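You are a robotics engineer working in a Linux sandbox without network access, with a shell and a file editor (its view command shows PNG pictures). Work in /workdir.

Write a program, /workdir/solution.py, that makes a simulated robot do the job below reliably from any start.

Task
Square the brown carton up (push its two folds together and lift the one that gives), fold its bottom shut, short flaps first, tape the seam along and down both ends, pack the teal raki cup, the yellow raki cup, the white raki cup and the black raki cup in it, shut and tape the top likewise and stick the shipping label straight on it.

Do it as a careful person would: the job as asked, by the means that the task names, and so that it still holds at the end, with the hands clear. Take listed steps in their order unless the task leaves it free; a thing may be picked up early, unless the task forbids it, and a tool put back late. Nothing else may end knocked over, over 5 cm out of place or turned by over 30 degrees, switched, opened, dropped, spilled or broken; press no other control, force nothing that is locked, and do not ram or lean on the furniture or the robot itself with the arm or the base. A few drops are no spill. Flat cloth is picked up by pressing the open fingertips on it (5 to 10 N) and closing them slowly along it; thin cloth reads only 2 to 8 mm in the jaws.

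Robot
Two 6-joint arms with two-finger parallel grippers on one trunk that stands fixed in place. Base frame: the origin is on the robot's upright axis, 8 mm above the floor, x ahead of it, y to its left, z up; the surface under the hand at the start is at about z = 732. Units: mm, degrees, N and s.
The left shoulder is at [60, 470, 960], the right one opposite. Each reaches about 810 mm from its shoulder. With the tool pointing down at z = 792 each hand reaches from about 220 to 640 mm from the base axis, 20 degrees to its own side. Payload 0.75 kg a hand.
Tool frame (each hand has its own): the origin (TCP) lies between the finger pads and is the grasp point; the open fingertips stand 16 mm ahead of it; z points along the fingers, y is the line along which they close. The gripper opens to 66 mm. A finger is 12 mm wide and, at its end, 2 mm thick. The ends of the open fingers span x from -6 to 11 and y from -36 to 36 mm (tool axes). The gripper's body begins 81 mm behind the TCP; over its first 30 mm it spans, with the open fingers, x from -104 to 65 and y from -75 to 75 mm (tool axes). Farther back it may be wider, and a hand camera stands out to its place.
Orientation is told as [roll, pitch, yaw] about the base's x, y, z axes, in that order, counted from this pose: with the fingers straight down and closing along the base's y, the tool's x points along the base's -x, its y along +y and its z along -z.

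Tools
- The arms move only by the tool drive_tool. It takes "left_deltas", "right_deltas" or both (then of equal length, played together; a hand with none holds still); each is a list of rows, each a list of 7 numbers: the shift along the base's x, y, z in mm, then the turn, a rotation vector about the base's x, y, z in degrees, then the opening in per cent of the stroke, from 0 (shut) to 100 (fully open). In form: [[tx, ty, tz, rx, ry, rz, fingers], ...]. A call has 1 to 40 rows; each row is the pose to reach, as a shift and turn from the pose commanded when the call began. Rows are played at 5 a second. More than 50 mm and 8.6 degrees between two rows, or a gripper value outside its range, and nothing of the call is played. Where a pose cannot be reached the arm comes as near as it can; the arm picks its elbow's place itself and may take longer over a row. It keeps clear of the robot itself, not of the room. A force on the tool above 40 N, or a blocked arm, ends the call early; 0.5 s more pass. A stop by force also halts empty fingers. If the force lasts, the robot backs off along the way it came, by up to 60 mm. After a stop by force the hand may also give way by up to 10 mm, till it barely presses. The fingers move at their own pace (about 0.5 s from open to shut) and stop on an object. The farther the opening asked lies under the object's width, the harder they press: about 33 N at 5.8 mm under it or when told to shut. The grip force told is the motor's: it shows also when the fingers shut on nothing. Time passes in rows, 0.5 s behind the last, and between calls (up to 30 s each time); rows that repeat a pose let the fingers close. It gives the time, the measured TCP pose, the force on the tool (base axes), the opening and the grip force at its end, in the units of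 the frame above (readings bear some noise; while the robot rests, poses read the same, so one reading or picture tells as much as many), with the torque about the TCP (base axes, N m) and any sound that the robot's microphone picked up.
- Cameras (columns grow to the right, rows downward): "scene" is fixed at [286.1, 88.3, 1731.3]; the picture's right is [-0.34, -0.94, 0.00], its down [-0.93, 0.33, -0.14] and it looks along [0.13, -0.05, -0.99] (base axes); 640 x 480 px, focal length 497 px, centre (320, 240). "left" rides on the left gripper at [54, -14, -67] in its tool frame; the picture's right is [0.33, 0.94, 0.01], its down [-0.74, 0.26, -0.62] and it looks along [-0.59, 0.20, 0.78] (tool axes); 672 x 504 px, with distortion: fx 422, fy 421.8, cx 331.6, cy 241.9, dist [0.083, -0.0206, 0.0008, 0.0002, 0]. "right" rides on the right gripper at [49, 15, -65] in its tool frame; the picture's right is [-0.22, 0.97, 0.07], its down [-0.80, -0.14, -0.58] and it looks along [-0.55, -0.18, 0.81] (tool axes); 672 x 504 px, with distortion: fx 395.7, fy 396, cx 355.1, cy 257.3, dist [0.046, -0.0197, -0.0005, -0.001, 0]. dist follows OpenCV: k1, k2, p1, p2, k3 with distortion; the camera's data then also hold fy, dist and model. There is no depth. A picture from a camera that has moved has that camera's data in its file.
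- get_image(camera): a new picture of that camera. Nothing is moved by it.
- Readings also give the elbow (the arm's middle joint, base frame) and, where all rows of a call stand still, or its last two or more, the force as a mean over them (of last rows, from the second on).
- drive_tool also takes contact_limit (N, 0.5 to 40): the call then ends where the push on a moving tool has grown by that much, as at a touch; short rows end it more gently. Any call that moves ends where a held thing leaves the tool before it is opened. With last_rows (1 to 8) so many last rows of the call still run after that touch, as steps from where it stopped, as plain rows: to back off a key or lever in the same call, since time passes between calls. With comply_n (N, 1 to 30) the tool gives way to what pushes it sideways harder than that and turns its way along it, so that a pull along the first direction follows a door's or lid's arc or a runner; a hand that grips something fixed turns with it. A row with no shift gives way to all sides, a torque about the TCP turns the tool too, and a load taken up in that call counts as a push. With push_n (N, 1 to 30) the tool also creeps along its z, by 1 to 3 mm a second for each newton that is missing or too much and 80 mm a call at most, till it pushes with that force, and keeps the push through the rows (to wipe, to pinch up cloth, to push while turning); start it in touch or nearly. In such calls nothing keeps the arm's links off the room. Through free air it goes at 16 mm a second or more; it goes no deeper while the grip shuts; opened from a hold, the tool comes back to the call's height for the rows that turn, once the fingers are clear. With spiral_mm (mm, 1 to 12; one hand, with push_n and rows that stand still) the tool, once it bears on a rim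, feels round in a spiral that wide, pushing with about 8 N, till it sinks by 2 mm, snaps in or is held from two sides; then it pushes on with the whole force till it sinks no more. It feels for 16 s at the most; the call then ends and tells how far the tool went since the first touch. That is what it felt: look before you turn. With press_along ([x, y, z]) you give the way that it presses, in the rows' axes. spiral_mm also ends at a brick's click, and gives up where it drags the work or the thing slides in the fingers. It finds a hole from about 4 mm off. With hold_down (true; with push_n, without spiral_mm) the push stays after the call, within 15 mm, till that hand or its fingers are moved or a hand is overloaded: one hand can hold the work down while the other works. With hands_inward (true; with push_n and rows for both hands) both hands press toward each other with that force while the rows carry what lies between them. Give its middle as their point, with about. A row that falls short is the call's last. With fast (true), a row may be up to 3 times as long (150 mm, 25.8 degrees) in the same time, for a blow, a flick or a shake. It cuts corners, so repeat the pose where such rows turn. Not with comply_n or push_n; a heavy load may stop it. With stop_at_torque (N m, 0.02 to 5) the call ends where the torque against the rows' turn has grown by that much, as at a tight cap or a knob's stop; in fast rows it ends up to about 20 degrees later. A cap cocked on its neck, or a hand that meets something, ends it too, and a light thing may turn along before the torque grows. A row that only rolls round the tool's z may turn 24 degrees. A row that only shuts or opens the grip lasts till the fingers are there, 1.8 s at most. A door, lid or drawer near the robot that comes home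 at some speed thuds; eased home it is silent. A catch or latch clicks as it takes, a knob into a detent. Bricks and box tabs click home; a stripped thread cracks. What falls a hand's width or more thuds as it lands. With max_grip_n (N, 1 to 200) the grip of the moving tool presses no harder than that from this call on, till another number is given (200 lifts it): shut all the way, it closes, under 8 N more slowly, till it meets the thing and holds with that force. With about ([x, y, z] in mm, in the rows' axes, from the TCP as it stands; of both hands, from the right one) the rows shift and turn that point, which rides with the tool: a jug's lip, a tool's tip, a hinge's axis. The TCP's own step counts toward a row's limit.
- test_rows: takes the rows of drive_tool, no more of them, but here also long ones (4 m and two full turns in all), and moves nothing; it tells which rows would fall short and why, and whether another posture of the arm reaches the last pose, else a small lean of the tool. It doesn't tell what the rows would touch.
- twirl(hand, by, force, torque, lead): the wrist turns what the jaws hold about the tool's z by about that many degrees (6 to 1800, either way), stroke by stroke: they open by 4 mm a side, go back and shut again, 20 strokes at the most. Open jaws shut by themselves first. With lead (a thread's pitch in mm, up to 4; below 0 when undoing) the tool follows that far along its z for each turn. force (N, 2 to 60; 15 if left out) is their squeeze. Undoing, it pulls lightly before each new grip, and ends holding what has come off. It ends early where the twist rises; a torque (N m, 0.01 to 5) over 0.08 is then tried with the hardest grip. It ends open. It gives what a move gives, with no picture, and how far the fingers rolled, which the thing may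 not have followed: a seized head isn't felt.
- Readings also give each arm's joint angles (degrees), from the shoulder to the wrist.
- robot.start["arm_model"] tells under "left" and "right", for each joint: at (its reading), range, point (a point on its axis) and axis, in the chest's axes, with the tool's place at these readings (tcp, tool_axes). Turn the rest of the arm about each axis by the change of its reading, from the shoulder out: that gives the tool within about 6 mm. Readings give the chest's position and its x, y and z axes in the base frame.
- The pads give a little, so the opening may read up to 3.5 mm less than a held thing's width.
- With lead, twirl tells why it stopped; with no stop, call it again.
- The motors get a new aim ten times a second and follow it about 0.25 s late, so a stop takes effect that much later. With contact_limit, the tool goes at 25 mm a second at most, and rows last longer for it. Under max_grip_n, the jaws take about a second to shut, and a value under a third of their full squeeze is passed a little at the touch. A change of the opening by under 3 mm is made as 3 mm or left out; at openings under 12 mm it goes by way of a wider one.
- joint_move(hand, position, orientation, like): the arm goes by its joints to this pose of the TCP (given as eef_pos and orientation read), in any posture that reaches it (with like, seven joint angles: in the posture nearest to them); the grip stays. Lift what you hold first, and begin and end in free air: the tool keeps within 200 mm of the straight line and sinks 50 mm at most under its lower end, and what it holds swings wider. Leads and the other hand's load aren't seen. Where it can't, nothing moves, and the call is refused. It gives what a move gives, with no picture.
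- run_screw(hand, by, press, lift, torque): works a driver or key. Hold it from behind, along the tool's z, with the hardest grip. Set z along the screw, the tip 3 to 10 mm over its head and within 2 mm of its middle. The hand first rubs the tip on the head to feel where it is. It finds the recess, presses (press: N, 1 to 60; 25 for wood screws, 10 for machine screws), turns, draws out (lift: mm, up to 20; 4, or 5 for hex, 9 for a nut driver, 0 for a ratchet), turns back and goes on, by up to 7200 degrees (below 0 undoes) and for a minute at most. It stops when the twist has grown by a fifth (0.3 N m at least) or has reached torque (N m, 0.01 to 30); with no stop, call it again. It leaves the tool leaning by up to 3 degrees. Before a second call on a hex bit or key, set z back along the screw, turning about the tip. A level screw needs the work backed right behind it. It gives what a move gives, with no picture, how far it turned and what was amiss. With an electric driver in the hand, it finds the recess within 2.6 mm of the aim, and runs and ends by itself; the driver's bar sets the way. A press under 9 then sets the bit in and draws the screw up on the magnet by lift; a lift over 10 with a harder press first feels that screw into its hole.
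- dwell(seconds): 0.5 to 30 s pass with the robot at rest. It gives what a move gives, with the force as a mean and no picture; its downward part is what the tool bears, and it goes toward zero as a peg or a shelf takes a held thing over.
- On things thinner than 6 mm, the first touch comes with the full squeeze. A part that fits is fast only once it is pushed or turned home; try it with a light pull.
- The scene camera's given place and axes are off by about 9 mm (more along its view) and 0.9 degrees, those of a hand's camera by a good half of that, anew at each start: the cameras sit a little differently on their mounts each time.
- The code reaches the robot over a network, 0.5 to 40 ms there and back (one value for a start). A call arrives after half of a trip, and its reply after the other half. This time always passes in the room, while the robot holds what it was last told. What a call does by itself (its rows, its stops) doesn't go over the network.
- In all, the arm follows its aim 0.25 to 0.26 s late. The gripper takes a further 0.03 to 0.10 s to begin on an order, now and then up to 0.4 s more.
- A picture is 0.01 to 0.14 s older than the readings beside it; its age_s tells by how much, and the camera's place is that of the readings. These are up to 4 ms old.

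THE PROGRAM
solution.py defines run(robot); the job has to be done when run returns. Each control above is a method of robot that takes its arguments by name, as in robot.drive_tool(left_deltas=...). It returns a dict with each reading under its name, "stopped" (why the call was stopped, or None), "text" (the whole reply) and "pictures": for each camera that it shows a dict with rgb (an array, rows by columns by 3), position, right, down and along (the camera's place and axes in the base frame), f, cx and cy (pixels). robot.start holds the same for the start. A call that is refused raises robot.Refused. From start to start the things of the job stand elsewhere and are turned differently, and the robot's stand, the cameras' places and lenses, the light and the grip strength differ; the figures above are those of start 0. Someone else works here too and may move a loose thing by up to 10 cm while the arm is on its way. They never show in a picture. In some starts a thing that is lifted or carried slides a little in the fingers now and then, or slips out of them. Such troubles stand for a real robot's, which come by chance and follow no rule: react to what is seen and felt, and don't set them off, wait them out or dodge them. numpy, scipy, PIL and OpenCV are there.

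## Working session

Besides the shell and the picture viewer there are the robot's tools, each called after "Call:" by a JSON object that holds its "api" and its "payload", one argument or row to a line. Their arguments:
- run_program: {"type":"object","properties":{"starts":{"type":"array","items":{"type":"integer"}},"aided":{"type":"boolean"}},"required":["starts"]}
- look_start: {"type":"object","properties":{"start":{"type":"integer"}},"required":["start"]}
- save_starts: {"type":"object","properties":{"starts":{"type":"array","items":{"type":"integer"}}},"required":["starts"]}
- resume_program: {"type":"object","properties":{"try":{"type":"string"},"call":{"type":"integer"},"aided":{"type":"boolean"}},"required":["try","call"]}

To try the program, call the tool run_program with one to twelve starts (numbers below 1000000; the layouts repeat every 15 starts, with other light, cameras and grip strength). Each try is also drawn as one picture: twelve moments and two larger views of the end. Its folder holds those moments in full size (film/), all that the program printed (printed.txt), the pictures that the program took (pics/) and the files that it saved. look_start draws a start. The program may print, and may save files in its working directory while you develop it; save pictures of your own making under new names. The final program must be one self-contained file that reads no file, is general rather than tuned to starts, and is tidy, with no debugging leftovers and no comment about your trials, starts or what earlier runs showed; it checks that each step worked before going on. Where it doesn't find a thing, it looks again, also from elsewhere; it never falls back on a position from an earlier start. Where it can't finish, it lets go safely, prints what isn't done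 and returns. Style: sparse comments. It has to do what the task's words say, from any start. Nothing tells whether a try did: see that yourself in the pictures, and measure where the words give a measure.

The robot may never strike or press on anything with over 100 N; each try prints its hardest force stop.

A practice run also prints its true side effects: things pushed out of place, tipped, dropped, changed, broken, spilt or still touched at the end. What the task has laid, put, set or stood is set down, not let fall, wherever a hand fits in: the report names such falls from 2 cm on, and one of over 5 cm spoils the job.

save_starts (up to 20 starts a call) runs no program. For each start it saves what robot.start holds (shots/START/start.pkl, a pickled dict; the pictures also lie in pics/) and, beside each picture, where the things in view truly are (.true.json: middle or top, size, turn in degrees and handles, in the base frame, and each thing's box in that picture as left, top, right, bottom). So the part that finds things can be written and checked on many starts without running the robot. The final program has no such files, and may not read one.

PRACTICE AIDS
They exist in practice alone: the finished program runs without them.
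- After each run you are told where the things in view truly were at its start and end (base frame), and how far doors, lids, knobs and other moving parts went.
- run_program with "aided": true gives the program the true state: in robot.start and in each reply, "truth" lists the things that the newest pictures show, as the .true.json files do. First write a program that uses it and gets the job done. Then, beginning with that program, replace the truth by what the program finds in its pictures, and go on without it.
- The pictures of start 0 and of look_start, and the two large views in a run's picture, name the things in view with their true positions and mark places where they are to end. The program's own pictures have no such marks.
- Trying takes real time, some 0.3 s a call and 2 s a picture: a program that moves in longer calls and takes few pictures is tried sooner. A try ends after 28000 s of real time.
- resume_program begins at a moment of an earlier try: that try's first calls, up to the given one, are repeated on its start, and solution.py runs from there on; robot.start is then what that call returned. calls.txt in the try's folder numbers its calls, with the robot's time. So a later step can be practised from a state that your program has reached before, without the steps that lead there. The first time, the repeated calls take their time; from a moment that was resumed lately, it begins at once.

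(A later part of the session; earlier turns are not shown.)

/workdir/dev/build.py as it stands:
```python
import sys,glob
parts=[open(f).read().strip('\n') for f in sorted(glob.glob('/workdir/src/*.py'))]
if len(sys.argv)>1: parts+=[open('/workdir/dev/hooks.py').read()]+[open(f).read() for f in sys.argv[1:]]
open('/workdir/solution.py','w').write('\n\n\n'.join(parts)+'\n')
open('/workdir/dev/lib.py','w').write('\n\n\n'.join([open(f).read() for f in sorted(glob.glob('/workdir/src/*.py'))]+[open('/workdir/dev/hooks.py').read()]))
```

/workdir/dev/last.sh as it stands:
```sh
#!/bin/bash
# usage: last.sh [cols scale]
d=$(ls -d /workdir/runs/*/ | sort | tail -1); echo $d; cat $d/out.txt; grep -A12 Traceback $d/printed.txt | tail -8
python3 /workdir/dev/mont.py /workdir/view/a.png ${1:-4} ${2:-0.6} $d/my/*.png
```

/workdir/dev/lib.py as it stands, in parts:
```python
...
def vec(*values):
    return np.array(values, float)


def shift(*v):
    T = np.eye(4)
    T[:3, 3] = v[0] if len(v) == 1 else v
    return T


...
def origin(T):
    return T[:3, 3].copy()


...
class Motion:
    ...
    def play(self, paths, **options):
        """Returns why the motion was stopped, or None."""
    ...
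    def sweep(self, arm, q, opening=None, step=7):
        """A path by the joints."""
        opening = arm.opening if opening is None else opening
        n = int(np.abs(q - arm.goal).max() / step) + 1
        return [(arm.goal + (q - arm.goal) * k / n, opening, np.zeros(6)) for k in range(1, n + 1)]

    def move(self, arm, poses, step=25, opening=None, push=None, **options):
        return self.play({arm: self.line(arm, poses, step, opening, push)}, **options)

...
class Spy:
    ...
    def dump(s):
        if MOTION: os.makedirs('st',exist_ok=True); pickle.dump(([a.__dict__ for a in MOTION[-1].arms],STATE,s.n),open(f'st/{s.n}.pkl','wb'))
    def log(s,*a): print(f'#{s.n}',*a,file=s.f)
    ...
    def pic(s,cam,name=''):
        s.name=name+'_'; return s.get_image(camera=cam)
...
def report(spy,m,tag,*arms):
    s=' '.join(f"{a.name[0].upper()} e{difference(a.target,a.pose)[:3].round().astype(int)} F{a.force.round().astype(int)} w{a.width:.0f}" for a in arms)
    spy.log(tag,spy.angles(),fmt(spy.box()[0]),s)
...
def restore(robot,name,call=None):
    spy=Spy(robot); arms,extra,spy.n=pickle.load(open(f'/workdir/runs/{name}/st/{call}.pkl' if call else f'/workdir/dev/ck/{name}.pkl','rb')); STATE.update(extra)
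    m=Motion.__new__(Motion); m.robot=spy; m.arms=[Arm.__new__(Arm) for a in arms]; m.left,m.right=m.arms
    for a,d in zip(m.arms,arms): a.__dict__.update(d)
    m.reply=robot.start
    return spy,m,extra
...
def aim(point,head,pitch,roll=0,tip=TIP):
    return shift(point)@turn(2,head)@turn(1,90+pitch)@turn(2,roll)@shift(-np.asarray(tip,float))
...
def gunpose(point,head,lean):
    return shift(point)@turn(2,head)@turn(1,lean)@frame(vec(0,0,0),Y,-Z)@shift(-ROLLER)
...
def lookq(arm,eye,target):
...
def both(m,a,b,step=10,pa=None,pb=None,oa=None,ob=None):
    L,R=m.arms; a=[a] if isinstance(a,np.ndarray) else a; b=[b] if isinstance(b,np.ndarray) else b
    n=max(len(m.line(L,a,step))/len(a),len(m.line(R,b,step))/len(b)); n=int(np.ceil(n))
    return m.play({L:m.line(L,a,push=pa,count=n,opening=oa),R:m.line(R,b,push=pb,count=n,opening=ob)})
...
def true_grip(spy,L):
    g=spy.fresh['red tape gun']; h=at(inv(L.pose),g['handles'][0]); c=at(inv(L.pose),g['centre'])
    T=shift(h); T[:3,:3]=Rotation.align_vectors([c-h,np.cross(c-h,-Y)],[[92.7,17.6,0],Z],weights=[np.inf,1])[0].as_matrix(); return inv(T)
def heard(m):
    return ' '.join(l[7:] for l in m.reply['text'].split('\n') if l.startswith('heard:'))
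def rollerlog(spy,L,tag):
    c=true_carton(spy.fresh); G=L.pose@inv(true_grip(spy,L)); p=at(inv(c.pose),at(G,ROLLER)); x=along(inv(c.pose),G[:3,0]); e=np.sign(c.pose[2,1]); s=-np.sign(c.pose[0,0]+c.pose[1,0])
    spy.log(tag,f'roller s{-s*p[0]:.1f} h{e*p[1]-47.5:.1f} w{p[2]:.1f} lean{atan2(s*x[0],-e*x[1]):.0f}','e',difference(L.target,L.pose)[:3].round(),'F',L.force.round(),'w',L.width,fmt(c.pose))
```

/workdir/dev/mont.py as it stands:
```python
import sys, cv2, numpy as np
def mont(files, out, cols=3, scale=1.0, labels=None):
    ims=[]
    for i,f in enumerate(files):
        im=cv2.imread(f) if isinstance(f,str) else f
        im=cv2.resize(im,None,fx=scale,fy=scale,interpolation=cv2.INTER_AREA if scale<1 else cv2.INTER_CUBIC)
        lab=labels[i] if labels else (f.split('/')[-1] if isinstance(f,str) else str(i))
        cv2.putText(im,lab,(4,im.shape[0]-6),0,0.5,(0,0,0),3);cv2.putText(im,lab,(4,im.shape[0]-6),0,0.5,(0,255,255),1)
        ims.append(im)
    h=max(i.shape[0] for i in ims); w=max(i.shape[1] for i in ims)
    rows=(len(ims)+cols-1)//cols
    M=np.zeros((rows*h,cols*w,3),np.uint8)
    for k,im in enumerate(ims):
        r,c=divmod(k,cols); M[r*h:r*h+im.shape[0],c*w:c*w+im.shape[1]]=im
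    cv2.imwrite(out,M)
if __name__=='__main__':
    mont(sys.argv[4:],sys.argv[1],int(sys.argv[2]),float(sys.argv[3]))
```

Call:
{"api": "resume_program", "payload": {
  "try": "041_start7",
  "call": 137,
  "aided": true
}}

```text
start 7: the program ran to its end; ended at 328 s after 17 calls; force stops 0; side effects: pk carton back bottom is still touched; pk carton front bottom is still touched; pk gun is still touched; picture: runs/045_start7/film.png
truly, at the start (base frame, mm): brown carton middle [472.0, 71.0, 751.0], turned -90.0 degrees; teal raki cup middle [374.0, -305.0, 774.0], turned -58.0 degrees; brown carton inside top [432.0, 71.0, 823.0], turned -90.0 degrees; yellow raki cup middle [446.0, -394.0, 774.0], turned 70.0 degrees; white raki cup middle [393.0, -216.0, 774.0], turned 126.0 degrees; black raki cup middle [278.0, -176.0, 774.0], turned 14.0 degrees; shipping label middle [570.0, -307.0, 825.0], turned -116.0 degrees; brown carton left bottom flap middle [394.0, 96.0, 758.0], turned to 0.0 degrees (shut 90.0, open 0.0); brown carton front bottom flap middle [390.0, 70.0, 751.0], turned to 0.0 degrees (shut 90.0, open 0.0); brown carton back bottom flap middle [391.0, -69.0, 760.0], turned to 0.0 degrees (shut 90.0, open 0.0); brown carton left wall middle [472.0, 96.0, 758.0], turned to 2.0 degrees (shut 90.0, open 0.0); brown carton back wall middle [473.0, -69.0, 760.0], turned to 178.0 degrees (shut 90.0, open 0.0); label feeder middle [594.0, -319.0, 787.0], turned -116.0 degrees; brown carton right wall middle [473.0, -94.0, 754.0], turned to 2.0 degrees (shut 90.0, open 0.0); brown carton left top flap middle [549.0, 97.0, 758.0], turned to 0.0 degrees (shut 90.0, open 0.0); brown carton front top flap middle [553.0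, 71.0, 751.0], turned to 0.0 degrees (shut 90.0, open 0.0)
truly, at the end (base frame, mm): brown carton middle [380.0, 155.0, 866.0], turned -128.0 degrees; teal raki cup middle [374.0, -305.0, 774.0], turned -58.0 degrees; brown carton inside top [436.0, 111.0, 906.0], turned -128.0 degrees; yellow raki cup middle [446.0, -394.0, 774.0], turned 70.0 degrees; white raki cup middle [393.0, -216.0, 774.0], turned 126.0 degrees; black raki cup middle [278.0, -176.0, 774.0], turned 14.0 degrees; shipping label middle [570.0, -307.0, 825.0], turned -116.0 degrees; brown carton right bottom flap middle [399.0, 66.0, 908.0], turned to 90.0 degrees (shut 90.0, open 0.0); brown carton back bottom flap middle [469.0, 93.0, 912.0], turned to 90.3 degrees (shut 90.0, open 0.0); brown carton front bottom flap middle [408.0, 133.0, 912.0], turned to 90.3 degrees (shut 90.0, open 0.0); red tape gun middle [292.0, -67.0, 965.0], turned 52.0 degrees; brown carton right wall middle [378.0, 37.0, 866.0], turned to 92.6 degrees (shut 90.0, open 0.0); brown carton left bottom flap middle [477.0, 160.0, 908.0], turned to 90.0 degrees (shut 90.0, open 0.0); brown carton back wall middle [497.0, 71.0, 866.0], turned to 87.4 degrees (shut 90.0, open 0.0); brown carton right top flap middle [378.0, 37.0, 789.0], turned to 0.0 degrees (shut 90.0, open 0.0); leaflet middle [780.0, 43.0, 882.0], turned -90.0 degrees
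truly, parts that move: brown carton left bottom flap turns from 90 (shut) to 0 (open) degrees: 0 at the start, 0 to 90 on the way, 90 at the end; brown carton front bottom flap turns from 90 (shut) to 0 (open) degrees: 0 at the start, 0 to 90.3 on the way, 90.3 at the end; brown carton back bottom flap turns from 90 (shut) to 0 (open) degrees: 0 at the start, 0 to 90.3 on the way, 90.3 at the end; brown carton left wall turns from 90 (shut) to 0 (open) degrees: 2 at the start, 2 to 2 on the way, 2 at the end; brown carton back wall turns from 90 (shut) to 0 (open) degrees: 178 at the start, 87.4 to 178 on the way, 87.4 at the end; brown carton right wall turns from 90 (shut) to 0 (open) degrees: 2 at the start, 2 to 92.6 on the way, 92.6 at the end; brown carton left top flap turns from 90 (shut) to 0 (open) degrees: 0 at the start, 0 to 0 on the way, 0 at the end; brown carton front top flap turns from 90 (shut) to 0 (open) degrees: 0 at the start, 0 to 0 on the way, 0 at the end
```

```bash
cd /workdir && dev/last.sh 3 0.8
```

```text
/workdir/runs/045_start7/
#137 [46 -1 -2][-180  -54    1] 22.7
#139 start roller s-118.5 h-43.7 w1.2 lean-30 e [ 0. -0. -1.] F [-1. -0. -4.] w 21.8 [424  97 866][ -90    0 -130]
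#139 [ 82.1  41.1  47.  -41.1  80.3  35. ]
#140 f0 [47  0 -3][180 -54   0] roller s-116.6 h-46.6 w-1.7 lean-29 e [-1. -1.  0.] F [ 2. -6. -4.] w 21.8 [424  97 866][ -90    0 -130]
#141 f2 [47  0 -2][-180  -54    0] roller s-113.9 h-47.6 w-0.4 lean-29 e [ 1.  1. -1.] F [-0. -6. -4.] w 21.8 [424  97 866][ -90    0 -130]
#142 f3 [47  0 -2][-180  -54   -1] roller s-114.3 h-49.0 w-0.7 lean-28 e [ 3.  2. -0.] F [-1. -2. -5.] w 21.8 [424  97 866][ -90    0 -130]
#143 f4 [46  0 -3][180 -54  -1] roller s-112.9 h-50.9 w0.2 lean-27 e [ 6.  3. -0.] F [-3. -6. -4.] w 22.1 [424  97 866][ -90    0 -130]
#144 f5 [46  0 -2][-180  -54   -2] roller s-113.7 h-52.8 w0.6 lean-26 e [ 8.  4. -0.] F [-4. -3. -4.] w 22.1 [424  97 866][ -90    0 -130]
#145 f6 [46  1 -3][-180  -54   -5] roller s-113.8 h-58.8 w4.1 lean-23 e [16.  8. -0.] F [-3. -6. -4.] w 23.0 [424  97 866][ -90    0 -130]
#146 f7 [46  1 -2][180 -54  -6] roller s-112.4 h-58.6 w3.5 lean-23 e [18.  9.  0.] F [-4. -4. -6.] w 23.2 [424  97 866][ -90    0 -130]
#147 f8 [45  0 -2][180 -54  -6] roller s-114.7 h-61.2 w4.0 lean-22 e [19.  9.  0.] F [-4. -8. -4.] w 23.2 [424  97 866][ -90    0 -130]
#148 f9 [45  0 -2][-180  -54   -6] roller s-114.7 h-61.2 w4.0 lean-22 e [19.  9. -0.] F [-5. -6. -5.] w 23.2 [424  97 866][ -90    0 -130]
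#149 f10 [45  0 -2][180 -54  -6] roller s-114.1 h-61.2 w4.8 lean-22 e [20.  9.  0.] F [ -6. -11.  -4.] w 23.4 [424  97 866][ -90    0 -130]
#150 f11 [46  1 -2][180 -54  -6] roller s-113.6 h-59.3 w6.1 lean-22 e [41. 19.  0.] F [-4. -5. -6.] w 23.4 [438 113 866][ -90    0 -128]
#151 f12 [46  0 -3][180 -54  -6] roller s-113.6 h-58.3 w5.9 lean-22 e [41. 19.  1.] F [-4. -4. -6.] w 23.4 [438 113 866][ -90    0 -128]
#152 rel [45  0 -3][-180  -54   -1] roller s-125.1 h-48.9 w-3.3 lean-28 e [14.  7.  3.] F [-1. -3. -4.] w 21.9 [438 113 866][ -90    0 -128]
#152 R wall  93   ?  87 bot LRFB  90  90  90  90 top   ?   0   ?   ? [379 156 866][ -90    0 -128] R e[0 2 2] F[-4 -2 19] w65
```

View /workdir/view/a.png

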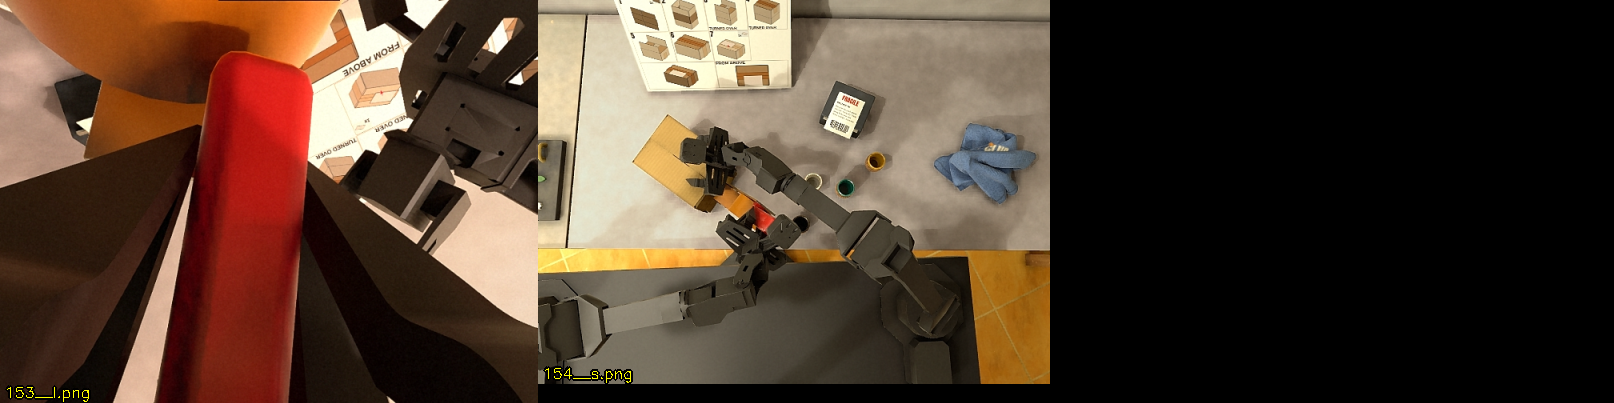

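```bash
cd /workdir && cat > exp/tape8.py <<'E'
def run(robot):
    spy,m,e=restore(robot,'045_start7',139); L,R=m.arms; top,hd,d=e['top'],e['hd'],e['d']; l=np.cross(Z,d)
    P=lambda s,z,lean,o=0:gunpose(top+s*d+Z*z+o*l,hd,lean)@grip
    def wr(F,s,z,lean): return np.r_[F,np.cross(top+s*d+Z*z-origin(P(s,z,lean)),F)]
    s,z,lean=110,-22,-30
    grip=true_grip(spy,L); H=R.target; m.move(L,P(-120,z,lean),5)
    for f in (0,2,3,4,5,6,7,8,9,10):
        both(m,P(-s,z,lean),H,2,wr(d*f,-s,z,lean),-d*f*.6-20*Z); rollerlog(spy,L,f'f{f}')
        if heard(m): break
    for z in (-15,-8,0):
        both(m,P(-s,z,lean),H,2,wr(d*f,-s,z,lean),-d*f*.6-20*Z); rollerlog(spy,L,f'z{z}')
    both(m,P(-s,z,lean),H,2,wr(d*2,-s,z,lean),-20*Z); rollerlog(spy,L,f'rel')
    m.move(L,P(-135,20,-20),5); spy.pic('left');spy.pic('scene'); spy.dump()
E
python3 dev/build.py exp/tape8.py
```

```text
(no output)
```

Call:
{"api": "resume_program", "payload": {
  "try": "045_start7",
  "call": 139,
  "aided": true
}}

```text
start 7: the program ran to its end; ended at 330 s after 12 calls; force stops 0; side effects: pk carton back bottom is still touched; pk carton front bottom is still touched; pk gun is still touched; picture: runs/046_start7/film.png
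truly, at the start (base frame, mm): brown carton middle [472.0, 71.0, 751.0], turned -90.0 degrees; teal raki cup middle [374.0, -305.0, 774.0], turned -58.0 degrees; brown carton inside top [432.0, 71.0, 823.0], turned -90.0 degrees; yellow raki cup middle [446.0, -394.0, 774.0], turned 70.0 degrees; white raki cup middle [393.0, -216.0, 774.0], turned 126.0 degrees; black raki cup middle [278.0, -176.0, 774.0], turned 14.0 degrees; shipping label middle [570.0, -307.0, 825.0], turned -116.0 degrees; brown carton left bottom flap middle [394.0, 96.0, 758.0], turned to 0.0 degrees (shut 90.0, open 0.0); brown carton front bottom flap middle [390.0, 70.0, 751.0], turned to 0.0 degrees (shut 90.0, open 0.0); brown carton back bottom flap middle [391.0, -69.0, 760.0], turned to 0.0 degrees (shut 90.0, open 0.0); brown carton left wall middle [472.0, 96.0, 758.0], turned to 2.0 degrees (shut 90.0, open 0.0); brown carton back wall middle [473.0, -69.0, 760.0], turned to 178.0 degrees (shut 90.0, open 0.0); label feeder middle [594.0, -319.0, 787.0], turned -116.0 degrees; brown carton right wall middle [473.0, -94.0, 754.0], turned to 2.0 degrees (shut 90.0, open 0.0); brown carton left top flap middle [549.0, 97.0, 758.0], turned to 0.0 degrees (shut 90.0, open 0.0); brown carton front top flap middle [553.0, 71.0, 751.0], turned to 0.0 degrees (shut 90.0, open 0.0)
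truly, at the end (base frame, mm): brown carton middle [367.0, 140.0, 866.0], turned -130.0 degrees; teal raki cup middle [374.0, -305.0, 774.0], turned -58.0 degrees; brown carton inside top [422.0, 94.0, 906.0], turned -130.0 degrees; yellow raki cup middle [446.0, -394.0, 774.0], turned 70.0 degrees; white raki cup middle [393.0, -216.0, 774.0], turned 126.0 degrees; black raki cup middle [278.0, -176.0, 774.0], turned 14.0 degrees; shipping label middle [570.0, -307.0, 825.0], turned -116.0 degrees; brown carton back bottom flap middle [453.0, 76.0, 912.0], turned to 90.3 degrees (shut 90.0, open 0.0); brown carton front bottom flap middle [394.0, 117.0, 912.0], turned to 90.3 degrees (shut 90.0, open 0.0); brown carton right bottom flap middle [383.0, 51.0, 908.0], turned to 90.0 degrees (shut 90.0, open 0.0); red tape gun middle [274.0, -78.0, 1050.0], turned 49.0 degrees; brown carton left bottom flap middle [464.0, 142.0, 908.0], turned to 90.0 degrees (shut 90.0, open 0.0); brown carton back wall middle [481.0, 53.0, 866.0], turned to 87.4 degrees (shut 90.0, open 0.0); brown carton right wall middle [361.0, 22.0, 866.0], turned to 92.6 degrees (shut 90.0, open 0.0); brown carton right top flap middle [361.0, 23.0, 789.0], turned to 0.0 degrees (shut 90.0, open 0.0); leaflet middle [780.0, 43.0, 882.0], turned -90.0 degrees
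truly, parts that move: brown carton left bottom flap turns from 90 (shut) to 0 (open) degrees: 0 at the start, 0 to 90 on the way, 90 at the end; brown carton front bottom flap turns from 90 (shut) to 0 (open) degrees: 0 at the start, 0 to 90.3 on the way, 90.3 at the end; brown carton back bottom flap turns from 90 (shut) to 0 (open) degrees: 0 at the start, 0 to 90.3 on the way, 90.3 at the end; brown carton left wall turns from 90 (shut) to 0 (open) degrees: 2 at the start, 2 to 2 on the way, 2 at the end; brown carton back wall turns from 90 (shut) to 0 (open) degrees: 178 at the start, 87.4 to 178 on the way, 87.4 at the end; brown carton right wall turns from 90 (shut) to 0 (open) degrees: 2 at the start, 2 to 92.6 on the way, 92.6 at the end; brown carton left top flap turns from 90 (shut) to 0 (open) degrees: 0 at the start, 0 to 0 on the way, 0 at the end; brown carton front top flap turns from 90 (shut) to 0 (open) degrees: 0 at the start, 0 to 0 on the way, 0 at the end
```

```bash
cd /workdir && dev/last.sh 3 0.8
```

```text
/workdir/runs/046_start7/
#141 f0 roller s-115.8 h-24.7 w-0.4 lean-29 e [-2. -1.  0.] F [-0. -6. -3.] w 21.8 [424  97 866][ -90    0 -130]
#142 f2 roller s-115.0 h-25.1 w-0.8 lean-28 e [-1.  0. -0.] F [-1. -6. -4.] w 21.8 [424  97 866][ -90    0 -130]
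#143 f3 roller s-114.2 h-27.1 w-0.4 lean-28 e [1. 2. 0.] F [-2. -4. -5.] w 21.9 [424  97 866][ -90    0 -130]
#144 >> heard: rip
#144 f4 roller s-114.8 h-29.2 w0.4 lean-26 e [5. 2. 0.] F [-2. -8. -3.] w 22.1 [424  97 866][ -90    0 -130]
#145 z-15 roller s-114.3 h-25.2 w2.4 lean-26 e [ 7.  3. -2.] F [-3.  1. -5.] w 22.1 [424  97 866][ -90    0 -130]
#146 z-8 roller s-114.2 h-19.2 w2.4 lean-26 e [ 7.  2. -3.] F [-4.  1. -6.] w 22.1 [424  97 866][ -90    0 -130]
#147 z0 roller s-114.9 h-11.0 w1.2 lean-25 e [ 7.  3. -2.] F [-4.  2. -6.] w 22.2 [424  97 866][ -90    0 -130]
#148 rel roller s-114.9 h-10.0 w1.4 lean-25 e [ 7.  2. -1.] F [-1.  1. -4.] w 22.2 [424  97 866][ -90    0 -130]
```

```bash
cd /workdir && cat > exp/tape8.py <<'E'
def run(robot):
    spy,m,e=restore(robot,'045_start7',139); L,R=m.arms; top,hd,d=e['top'],e['hd'],e['d']; l=np.cross(Z,d)
    P=lambda s,z,lean,o=0:gunpose(top+s*d+Z*z+o*l,hd,lean)@grip
    def wr(F,s,z,lean): return np.r_[F,np.cross(top+s*d+Z*z-origin(P(s,z,lean)),F)]
    def go(s,z,lean,fd,fz,step=3): m.move(L,P(s,z,lean),step,push=wr(d*fd+Z*fz,s,z,lean)); rollerlog(spy,L,f's{s} z{z}')
    grip=true_grip(spy,L); m.move(R,R.target,push=-3*d-18*Z)
    go(-120,-50,-30,0,0); go(-110,-50,-30,5.5,0); up=0
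    for z in range(-46,-20,4):
        go(-110,z,-30,5.5,0)
        if heard(m): break
    go(-110,-10,-30,5.5,3); go(-110,5,-30,5.5,3); go(-107,14,-30,5,2); go(-100,18,-30,4,0); go(-88,17,-30,4,-2); go(-78,15,-30,4,-6); go(-75,14,-25,4,-12)
    report(spy,m,'top',R)
    m.move(R,shift(25*Z+10*d)@R.target,5); report(spy,m,'Rup',R)
    m.move(R,shift(-130*l+60*Z)@R.target,15); report(spy,m,'Roff',R)
    m.move(R,aim(top-62*l-10*d+Z*40,hd+45,35),15,opening=0);m.move(R,aim(top-62*l-10*d+Z*4,hd+45,35),5,push=[0,0,-10]); report(spy,m,'Rside',R); spy.pic('right','side'); spy.log(R.q)
    for s,a in ((-60,-5),(-30,10),(0,20),(50,30),(92,40)):
        go(s,14,a,4,-8,5)
    spy.pic('right'); spy.pic('scene'); spy.dump()
E
python3 dev/build.py exp/tape8.py
```

```text
(no output)
```

Call:
{"api": "resume_program", "payload": {
  "try": "045_start7",
  "call": 139,
  "aided": true
}}

```text
start 7: the program ran to its end; ended at 363 s after 27 calls; force stops 0; side effects: pk carton back bottom is still touched; pk gun is still touched; picture: runs/047_start7/film.png
truly, at the start (base frame, mm): brown carton middle [472.0, 71.0, 751.0], turned -90.0 degrees; teal raki cup middle [374.0, -305.0, 774.0], turned -58.0 degrees; brown carton inside top [432.0, 71.0, 823.0], turned -90.0 degrees; yellow raki cup middle [446.0, -394.0, 774.0], turned 70.0 degrees; white raki cup middle [393.0, -216.0, 774.0], turned 126.0 degrees; black raki cup middle [278.0, -176.0, 774.0], turned 14.0 degrees; shipping label middle [570.0, -307.0, 825.0], turned -116.0 degrees; brown carton left bottom flap middle [394.0, 96.0, 758.0], turned to 0.0 degrees (shut 90.0, open 0.0); brown carton front bottom flap middle [390.0, 70.0, 751.0], turned to 0.0 degrees (shut 90.0,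 open 0.0); brown carton back bottom flap middle [391.0, -69.0, 760.0], turned to 0.0 degrees (shut 90.0, open 0.0); brown carton left wall middle [472.0, 96.0, 758.0], turned to 2.0 degrees (shut 90.0, open 0.0); brown carton back wall middle [473.0, -69.0, 760.0], turned to 178.0 degrees (shut 90.0, open 0.0); label feeder middle [594.0, -319.0, 787.0], turned -116.0 degrees; brown carton right wall middle [473.0, -94.0, 754.0], turned to 2.0 degrees (shut 90.0, open 0.0); brown carton left top flap middle [549.0, 97.0, 758.0], turned to 0.0 degrees (shut 90.0, open 0.0); brown carton front top flap middle [553.0, 71.0, 751.0], turned to 0.0 degrees (shut 90.0, open 0.0)
truly, at the end (base frame, mm): brown carton middle [462.0, 202.0, 866.0], turned -153.0 degrees; brown carton inside top [494.0, 138.0, 906.0], turned -153.0 degrees; yellow raki cup middle [446.0, -394.0, 774.0], turned 70.0 degrees; white raki cup middle [393.0, -216.0, 774.0], turned 126.0 degrees; black raki cup middle [278.0, -176.0, 774.0], turned 14.0 degrees; shipping label middle [570.0, -307.0, 825.0], turned -116.0 degrees; red tape gun middle [525.0, 224.0, 1061.0], turned -129.0 degrees; brown carton right bottom flap middle [442.0, 113.0, 908.0], turned to 89.7 degrees (shut 90.0, open 0.0); brown carton back bottom flap middle [516.0, 108.0, 912.0], turned to 90.0 degrees (shut 90.0, open 0.0); brown carton back wall middle [532.0, 76.0, 866.0], turned to 87.6 degrees (shut 90.0, open 0.0); brown carton right wall middle [411.0, 95.0, 866.0], turned to 92.4 degrees (shut 90.0, open 0.0); brown carton front bottom flap middle [478.0, 170.0, 912.0], turned to 90.0 degrees (shut 90.0, open 0.0); brown carton left bottom flap middle [552.0, 165.0, 908.0], turned to 89.7 degrees (shut 90.0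, open 0.0); brown carton back top flap middle [532.0, 76.0, 785.0], turned to -1.5 degrees (shut 90.0, open 0.0); brown carton right top flap middle [410.0, 95.0, 789.0], turned to 0.0 degrees (shut 90.0, open 0.0); leaflet middle [780.0, 43.0, 882.0], turned -90.0 degrees
truly, parts that move: brown carton left bottom flap turns from 90 (shut) to 0 (open) degrees: 0 at the start, 0 to 90 on the way, 89.7 at the end; brown carton front bottom flap turns from 90 (shut) to 0 (open) degrees: 0 at the start, 0 to 90.3 on the way, 90 at the end; brown carton back bottom flap turns from 90 (shut) to 0 (open) degrees: 0 at the start, 0 to 90.3 on the way, 90 at the end; brown carton left wall turns from 90 (shut) to 0 (open) degrees: 2 at the start, 2 to 2 on the way, 2 at the end; brown carton back wall turns from 90 (shut) to 0 (open) degrees: 178 at the start, 87.4 to 178 on the way, 87.6 at the end; brown carton right wall turns from 90 (shut) to 0 (open) degrees: 2 at the start, 2 to 92.6 on the way, 92.4 at the end; brown carton left top flap turns from 90 (shut) to 0 (open) degrees: 0 at the start, 0 to 0 on the way, 0 at the end; brown carton front top flap turns from 90 (shut) to 0 (open) degrees: 0 at the start, 0 to 0 on the way, 0 at the end
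```

```bash
cd /workdir && dev/last.sh 3 0.8
```

```text
/workdir/runs/047_start7/
#141 s-120 z-50 roller s-122.3 h-52.6 w-0.9 lean-29 e [ 0. -0. -1.] F [ 0. -0. -3.] w 21.8 [424  97 866][ -90    0 -130]
#142 s-110 z-50 roller s-114.5 h-60.1 w4.3 lean-24 e [13.  5.  2.] F [-2. -9. -3.] w 22.6 [425  98 866][ -90    0 -130]
#143 s-110 z-46 roller s-114.1 h-60.5 w4.6 lean-23 e [14.  7. -1.] F [-3. -3. -6.] w 23.0 [425  98 866][ -90    0 -130]
#144 s-110 z-42 roller s-113.9 h-54.8 w5.0 lean-23 e [15.  7.  1.] F [-2. -3. -5.] w 23.0 [425  98 866][ -90    0 -130]
#145 s-110 z-38 roller s-114.6 h-54.6 w3.8 lean-23 e [15.  7. -2.] F [-2. -3. -6.] w 23.0 [425  98 866][ -90    0 -130]
#146 s-110 z-34 roller s-112.5 h-46.8 w5.0 lean-23 e [16.  8.  1.] F [-3. -1. -6.] w 23.0 [425  98 866][ -90    0 -130]
#147 >> heard: rip
#147 s-110 z-30 roller s-112.5 h-40.8 w4.9 lean-23 e [16.  7.  2.] F [-3.  2. -6.] w 23.0 [425  98 866][ -90    0 -130]
#148 s-110 z-10 roller s-112.6 h-21.8 w6.1 lean-23 e [17.  7.  2.] F [-4.  1. -6.] w 23.2 [425  98 866][ -90    0 -130]
#149 >> heard: rip
#149 s-110 z5 roller s-112.6 h-6.8 w6.2 lean-23 e [17.  7.  2.] F [-4. -1. -6.] w 23.2 [425  98 866][ -90    0 -130]
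#150 s-107 z14 roller s-112.8 h-3.5 w6.3 lean-23 e [14.  5. -4.] F [-2. -5. -4.] w 23.2 [425  98 866][ -90    0 -131]
#151 s-100 z18 roller s-108.9 h6.3 w5.9 lean-23 e [11.  4.  3.] F [-2. -8. -2.] w 23.0 [425  98 866][ -90    0 -130]
#152 >> heard: rip
#152 s-88 z17 roller s-108.0 h6.3 w3.3 lean-22 e [ 2. -0.  5.] F [ -3. -10.   0.] w 23.0 [425  98 866][ -90    0 -130]
#153 s-78 z15 roller s-109.1 h6.4 w2.3 lean-21 e [-6. -4.  8.] F [ -3. -11.   5.] w 23.0 [425  98 866][ -90    0 -130]
#154 s-75 z14 roller s-109.8 h6.1 w1.0 lean-18 e [-12.  -7.   5.] F [ -4. -10.   9.] w 22.4 [424  98 866][ -90    0 -131]
#154 top wall  92   ?  88 bot LRFB  90  90  90  90 top   ?   0   ?   ? [366 144 866][ -90    0 -131] R e[-1  1  1] F[ 0 -1 16] w65
#155 Rup wall  92   ?  88 bot LRFB  90  90  90  90 top   ?   0   ?   ? [386 170 866][ -90    0 -133] R e[ 0  0 -3] F[-2 -2 -1] w66
#156 Roff wall  92   ?  88 bot LRFB  90  90  90  90 top   ?   0   ?   ? [393 177 866][ -90    0 -132] R e[ 0 -1 -2] F[-4 -2 -1] w66
#158 Rside wall  92   ?  88 bot LRFB  90  90  90  90 top   ?   0   ?   ? [393 177 866][ -90    0 -132] R e[0 1 2] F[1 1 8] w0
#159 [ 38.2  45.   61.4  61.4  53.  -79.7]
#160 s-60 z14 roller s-114.0 h-5.2 w2.1 lean-0 e [  7.   4. -15.] F [-0. -5. -2.] w 22.4 [453 132 866][ -90    0 -134]
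#161 >> heard: rip
#161 s-30 z14 roller s-111.9 h-2.7 w5.4 lean16 e [  4.   2. -16.] F [-1. -6. -3.] w 22.7 [471 144 866][ -90    0 -139]
#162 >> heard: rip
#162 s0 z14 roller s-108.1 h9.7 w6.4 lean27 e [  1.   2. -10.] F [-4. -3.  1.] w 23.4 [495 140 866][ -90    0 -152]
#163 s50 z14 roller s-34.5 h15.5 w-18.0 lean33 e [12. 19. -4.] F [-3.  0. -1.] w 23.0 [497 139 866][ -90    0 -153]
#164 >> heard: snap
#164 s92 z14 roller s6.0 h15.9 w-36.5 lean42 e [ 9. 21. -6.] F [-3. -1. -2.] w 23.0 [497 139 866][ -90    0 -153]
```

View /workdir/view/a.png

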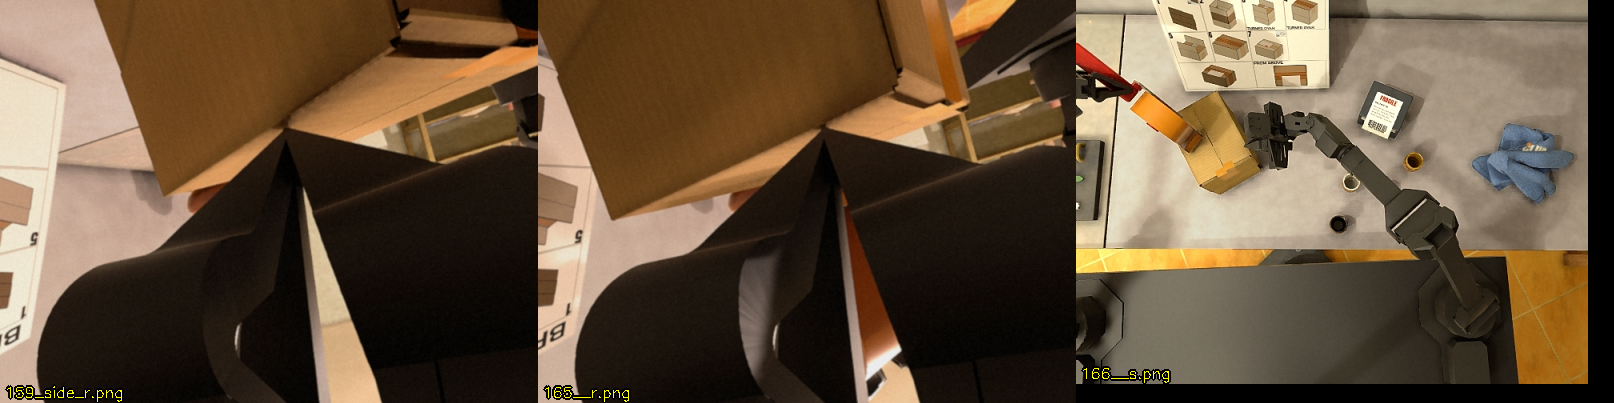

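```bash
cd /workdir && cat > exp/tape8.py <<'E'
def run(robot):
    spy,m,e=restore(robot,'045_start7',139); L,R=m.arms; top,hd,d=e['top'],e['hd'],e['d']; l=np.cross(Z,d)
    P=lambda s,z,lean,o=0:gunpose(top+s*d+Z*z+o*l,hd,lean)@grip
    def wr(F,s,z,lean): return np.r_[F,np.cross(top+s*d+Z*z-origin(P(s,z,lean)),F)]
    def go(s,z,lean,fd,fz,step=3): m.move(L,P(s,z,lean),step,push=wr(d*fd+Z*fz,s,z,lean)); rollerlog(spy,L,f's{s} z{z}')
    grip=true_grip(spy,L); m.move(R,R.target,push=-2*d-18*Z); L.load=(4,vec(40,-15,55))
    go(-120,-45,-33,0,0); go(-111,-45,-33,4.5,0)
    for z in range(-42,-20,3):
        go(-111,z,-33,4.5,0)
        if heard(m): break
    go(-111,-15,-31,3,3); go(-111,8,-28,3,3); go(-108,26,-24,2,2); go(-85,26,-22,3,1); go(-85,14,-20,1,-3); go(-85,14,-20,0,-12)
    report(spy,m,'top',R)
    m.move(R,shift(25*Z+10*d)@R.target,5); report(spy,m,'Rup',R)
    m.move(R,shift(-70*l+20*Z)@R.target,15); report(spy,m,'Roff',R)
    m.move(R,aim(top-62*l-10*d+Z*30,hd+45,35),15,opening=0);m.move(R,aim(top-62*l-10*d+Z*4,hd+45,35),5,push=[0,0,-18]); report(spy,m,'Rside',R); spy.log(R.q)
    for s,a in ((-70,-5),(-30,10),(0,20),(50,30),(92,45)):
        go(s,14,a,3,-8,5)
    go(110,16,58,3,0); go(119,0,66,1,-3); go(112,-12,66,-4,-3); go(112,-30,66,-4,-3); go(112,-50,66,-4,-3)
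    for a in (60,54,48,42,36,30):
        go(114,-52,a,-1,-3)
        if 'snap' in heard(m): break
    go(150,-40,50,0,0); go(170,60,30,0,0,10)
    m.move(R,shift(0,0,70)@R.target,5,opening=66); report(spy,m,'Roff')
    m.play({R:m.sweep(R,lookq(R,top-190*d+90*Z,top-60*d))}); spy.pic('right','look'); report(spy,m,'look'); spy.pic('scene')
    spy.dump()
E
python3 dev/build.py exp/tape8.py
```

```text
(no output)
```

Call:
{"api": "resume_program", "payload": {
  "try": "045_start7",
  "call": 139,
  "aided": true
}}

```text
start 7: the program ran to its end; ended at 403 s after 38 calls; force stops 0; side effects: pk gun is still touched; picture: runs/048_start7/film.png
truly, at the start (base frame, mm): brown carton middle [472.0, 71.0, 751.0], turned -90.0 degrees; teal raki cup middle [374.0, -305.0, 774.0], turned -58.0 degrees; brown carton inside top [432.0, 71.0, 823.0], turned -90.0 degrees; yellow raki cup middle [446.0, -394.0, 774.0], turned 70.0 degrees; white raki cup middle [393.0, -216.0, 774.0], turned 126.0 degrees; black raki cup middle [278.0, -176.0, 774.0], turned 14.0 degrees; shipping label middle [570.0, -307.0, 825.0], turned -116.0 degrees; brown carton left bottom flap middle [394.0, 96.0, 758.0], turned to 0.0 degrees (shut 90.0, open 0.0); brown carton front bottom flap middle [390.0, 70.0, 751.0], turned to 0.0 degrees (shut 90.0, open 0.0); brown carton back bottom flap middle [391.0, -69.0, 760.0], turned to 0.0 degrees (shut 90.0, open 0.0); brown carton left wall middle [472.0, 96.0, 758.0], turned to 2.0 degrees (shut 90.0, open 0.0); brown carton back wall middle [473.0, -69.0, 760.0], turned to 178.0 degrees (shut 90.0, open 0.0); label feeder middle [594.0, -319.0, 787.0], turned -116.0 degrees; brown carton right wall middle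 [473.0, -94.0, 754.0], turned to 2.0 degrees (shut 90.0, open 0.0); brown carton left top flap middle [549.0, 97.0, 758.0], turned to 0.0 degrees (shut 90.0, open 0.0); brown carton front top flap middle [553.0, 71.0, 751.0], turned to 0.0 degrees (shut 90.0, open 0.0)
truly, at the end (base frame, mm): brown carton middle [366.0, 139.0, 866.0], turned -130.0 degrees; teal raki cup middle [374.0, -305.0, 774.0], turned -58.0 degrees; brown carton inside top [421.0, 93.0, 906.0], turned -130.0 degrees; yellow raki cup middle [446.0, -394.0, 774.0], turned 70.0 degrees; white raki cup middle [393.0, -216.0, 774.0], turned 126.0 degrees; black raki cup middle [278.0, -176.0, 774.0], turned 14.0 degrees; shipping label middle [570.0, -307.0, 825.0], turned -116.0 degrees; red tape gun middle [552.0, 247.0, 1114.0], turned -131.0 degrees; brown carton right bottom flap middle [382.0, 49.0, 908.0], turned to 89.9 degrees (shut 90.0, open 0.0); brown carton right wall middle [361.0, 21.0, 866.0], turned to 92.5 degrees (shut 90.0, open 0.0); brown carton front bottom flap middle [393.0, 116.0, 912.0], turned to 90.2 degrees (shut 90.0, open 0.0); brown carton back bottom flap middle [453.0, 75.0, 912.0], turned to 90.3 degrees (shut 90.0, open 0.0); brown carton right top flap middle [361.0, 21.0, 789.0], turned to 0.0 degrees (shut 90.0, open 0.0); brown carton back wall middle [480.0, 52.0, 866.0], turned to 87.5 degrees (shut 90.0, open 0.0); brown carton left bottom flap middle [463.0, 141.0, 908.0], turned to 89.9 degrees (shut 90.0, open 0.0); brown carton front top flap middle [366.0, 139.0, 785.0], turned to 0.7 degrees (shut 90.0, open 0.0)
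truly, parts that move: brown carton left bottom flap turns from 90 (shut) to 0 (open) degrees: 0 at the start, 0 to 90 on the way, 89.9 at the end; brown carton front bottom flap turns from 90 (shut) to 0 (open) degrees: 0 at the start, 0 to 90.3 on the way, 90.2 at the end; brown carton back bottom flap turns from 90 (shut) to 0 (open) degrees: 0 at the start, 0 to 90.3 on the way, 90.3 at the end; brown carton left wall turns from 90 (shut) to 0 (open) degrees: 2 at the start, 2 to 2 on the way, 2 at the end; brown carton back wall turns from 90 (shut) to 0 (open) degrees: 178 at the start, 87.4 to 178 on the way, 87.5 at the end; brown carton right wall turns from 90 (shut) to 0 (open) degrees: 2 at the start, 2 to 92.6 on the way, 92.5 at the end; brown carton left top flap turns from 90 (shut) to 0 (open) degrees: 0 at the start, 0 to 0 on the way, 0 at the end; brown carton front top flap turns from 90 (shut) to 0 (open) degrees: 0 at the start, 0 to 0.7 on the way, 0.7 at the end
```

```bash
cd /workdir && dev/last.sh 3 1
```

```text
/workdir/runs/048_start7/
#141 s-120 z-45 roller s-120.5 h-47.3 w-2.6 lean-33 e [ 0.  0. -1.] F [-0.  6. -6.] w 21.8 [424  97 866][ -90    0 -130]
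#142 s-111 z-45 roller s-114.8 h-52.7 w3.1 lean-29 e [8. 2. 1.] F [ -2. -10.  -3.] w 22.1 [424  97 866][ -90    0 -130]
#143 s-111 z-42 roller s-114.1 h-51.7 w4.3 lean-29 e [9. 3. 0.] F [-2. -4. -5.] w 22.4 [424  97 866][ -90    0 -130]
#144 s-111 z-39 roller s-115.3 h-52.0 w3.0 lean-28 e [ 9.  3. -2.] F [-4. -3. -5.] w 22.4 [424  97 866][ -90    0 -130]
#145 >> heard: rip
#145 s-111 z-36 roller s-113.2 h-44.0 w3.7 lean-28 e [11.  4.  3.] F [-3. -5. -4.] w 22.4 [424  97 866][ -90    0 -130]
#146 s-111 z-15 roller s-112.8 h-17.4 w3.4 lean-27 e [9. 4. 7.] F [-1. -4. -4.] w 22.4 [424  97 866][ -90    0 -130]
#147 >> heard: rip
#147 s-111 z8 roller s-99.8 h13.8 w5.3 lean-26 e [17.  8. 11.] F [ 1. -6. -3.] w 21.9 [424  97 866][ -90    0 -130]
#148 s-108 z26 roller s-105.8 h23.5 w1.8 lean-22 e [8. 3. 2.] F [-1. -1. -6.] w 21.8 [424  97 866][ -90    0 -130]
#149 s-85 z26 roller s-101.7 h17.0 w-1.1 lean-18 e [-5. -4. -2.] F [ -0. -10.  -2.] w 22.1 [424  97 866][ -90    0 -130]
#150 s-85 z14 roller s-99.8 h14.1 w-0.7 lean-18 e [-7. -5.  4.] F [-1. -7.  2.] w 21.8 [424  97 866][ -90    0 -130]
#151 s-85 z14 roller s-99.9 h13.7 w-1.5 lean-19 e [-9. -6.  3.] F [-1. -7.  7.] w 21.8 [424  97 866][ -90    0 -130]
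#151 top wall  92   ?  88 bot LRFB  90  90  90  90 top   ?   0   ?   ? [366 142 866][ -90    0 -130] R e[-1  2  1] F[-1  0 16] w65
#152 Rup wall  92   ?  88 bot LRFB  90  90  90  90 top   ?   0   ?   ? [366 142 866][ -90    0 -130] R e[-1  0 -4] F[-2 -2  0] w66
#153 Roff wall  92   ?  88 bot LRFB  90  90  90  90 top   ?   0   ?   ? [366 142 866][ -90    0 -130] R e[ 1  0 -2] F[-3 -2 -1] w66
#155 Rside wall  92   ?  88 bot LRFB  90  90  90  90 top   ?   0   ?   ? [366 142 866][ -90    0 -130] R e[0 2 1] F[ 1  1 16] w0
#155 [ 38.1  45.3  61.1  61.7  53.3 -79.9]
#156 >> heard: rip, rip
#156 s-70 z14 roller s-46.0 h14.5 w3.8 lean-9 e [13.  8. -2.] F [ 1. -3.  3.] w 22.1 [424  97 866][ -90    0 -130]
#157 >> heard: rip, rip
#157 s-30 z14 roller s-9.5 h15.4 w1.3 lean7 e [11. 10.  1.] F [ 1. -3.  5.] w 21.9 [424  97 866][ -90    0 -130]
#158 >> heard: rip, rip
#158 s0 z14 roller s13.9 h15.3 w1.4 lean19 e [ 9. 10.  1.] F [-0. -1.  6.] w 21.8 [424  97 866][ -90    0 -130]
#159 >> heard: rip, rip
#159 s50 z14 roller s59.0 h15.3 w-1.1 lean31 e [ 7. 11. -0.] F [-3. -1.  3.] w 21.8 [424  97 866][ -90    0 -130]
#160 >> heard: rip, rip
#160 s92 z14 roller s114.9 h-2.6 w-7.8 lean43 e [  7.  20. -14.] F [-4.  1. -6.] w 21.8 [424  97 866][ -90    0 -130]
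#161 s110 z16 roller s124.9 h13.6 w-1.8 lean58 e [ 6. 17. -2.] F [-5. -0. -5.] w 21.8 [424  97 866][ -90    0 -130]
#162 s119 z0 roller s122.7 h-7.5 w-2.2 lean65 e [ 1.  6. -6.] F [-5. -1. -5.] w 21.8 [424  97 866][ -90    0 -130]
#163 >> heard: rip
#163 s112 z-12 roller s112.6 h-25.5 w1.7 lean63 e [-1. -5. -6.] F [ 8.  3. -4.] w 22.1 [423  95 866][ -90    0 -130]
#164 >> heard: rip
#164 s112 z-30 roller s113.1 h-46.2 w1.7 lean62 e [-1. -6. -6.] F [ 4.  4. -2.] w 22.2 [423  95 866][ -90    0 -130]
#165 s112 z-50 roller s114.2 h-65.8 w0.2 lean62 e [-2. -6. -5.] F [ 3.  3. -2.] w 22.2 [423  95 866][ -90    0 -130]
#166 s114 z-52 roller s117.0 h-67.6 w1.0 lean56 e [-2. -4. -7.] F [ 5.  0. -5.] w 22.2 [423  95 866][ -90    0 -130]
#167 s114 z-52 roller s117.9 h-65.6 w0.1 lean50 e [-2. -3. -7.] F [ 4. -0. -4.] w 22.2 [423  95 866][ -90    0 -130]
#168 s114 z-52 roller s117.8 h-65.1 w1.2 lean45 e [-2. -4. -7.] F [ 4.  1. -4.] w 22.2 [423  95 866][ -90    0 -130]
#169 s114 z-52 roller s117.8 h-64.1 w-0.9 lean39 e [-2. -3. -7.] F [ 4.  1. -4.] w 22.2 [423  95 866][ -90    0 -130]
#170 s114 z-52 roller s122.7 h-63.3 w-1.8 lean33 e [-1. -0. -7.] F [ 4. -0. -4.] w 22.2 [423  95 866][ -90    0 -130]
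#171 s114 z-52 roller s126.6 h-60.5 w-0.2 lean27 e [ 2.  3. -5.] F [ 4.  1. -2.] w 22.2 [423  95 866][ -90    0 -130]
#172 s150 z-40 roller s155.5 h-47.5 w1.2 lean47 e [-1. -1. -2.] F [-4. -1. -4.] w 22.2 [423  95 866][ -90    0 -130]
#173 >> heard: snap
#173 s170 z60 roller s179.1 h54.5 w1.8 lean27 e [ 0.  0. -2.] F [-0.  1. -5.] w 22.2 [423  95 866][ -90    0 -130]
#174 Roff wall  92   ?  88 bot LRFB  90  90  90  90 top   ?   0   ?   ? [365 140 866][ -90    0 -130] 
#176 look wall  92   ?  88 bot LRFB  90  90  90  90 top   ?   0   1   ? [365 140 866][ -90    0 -130] 
```

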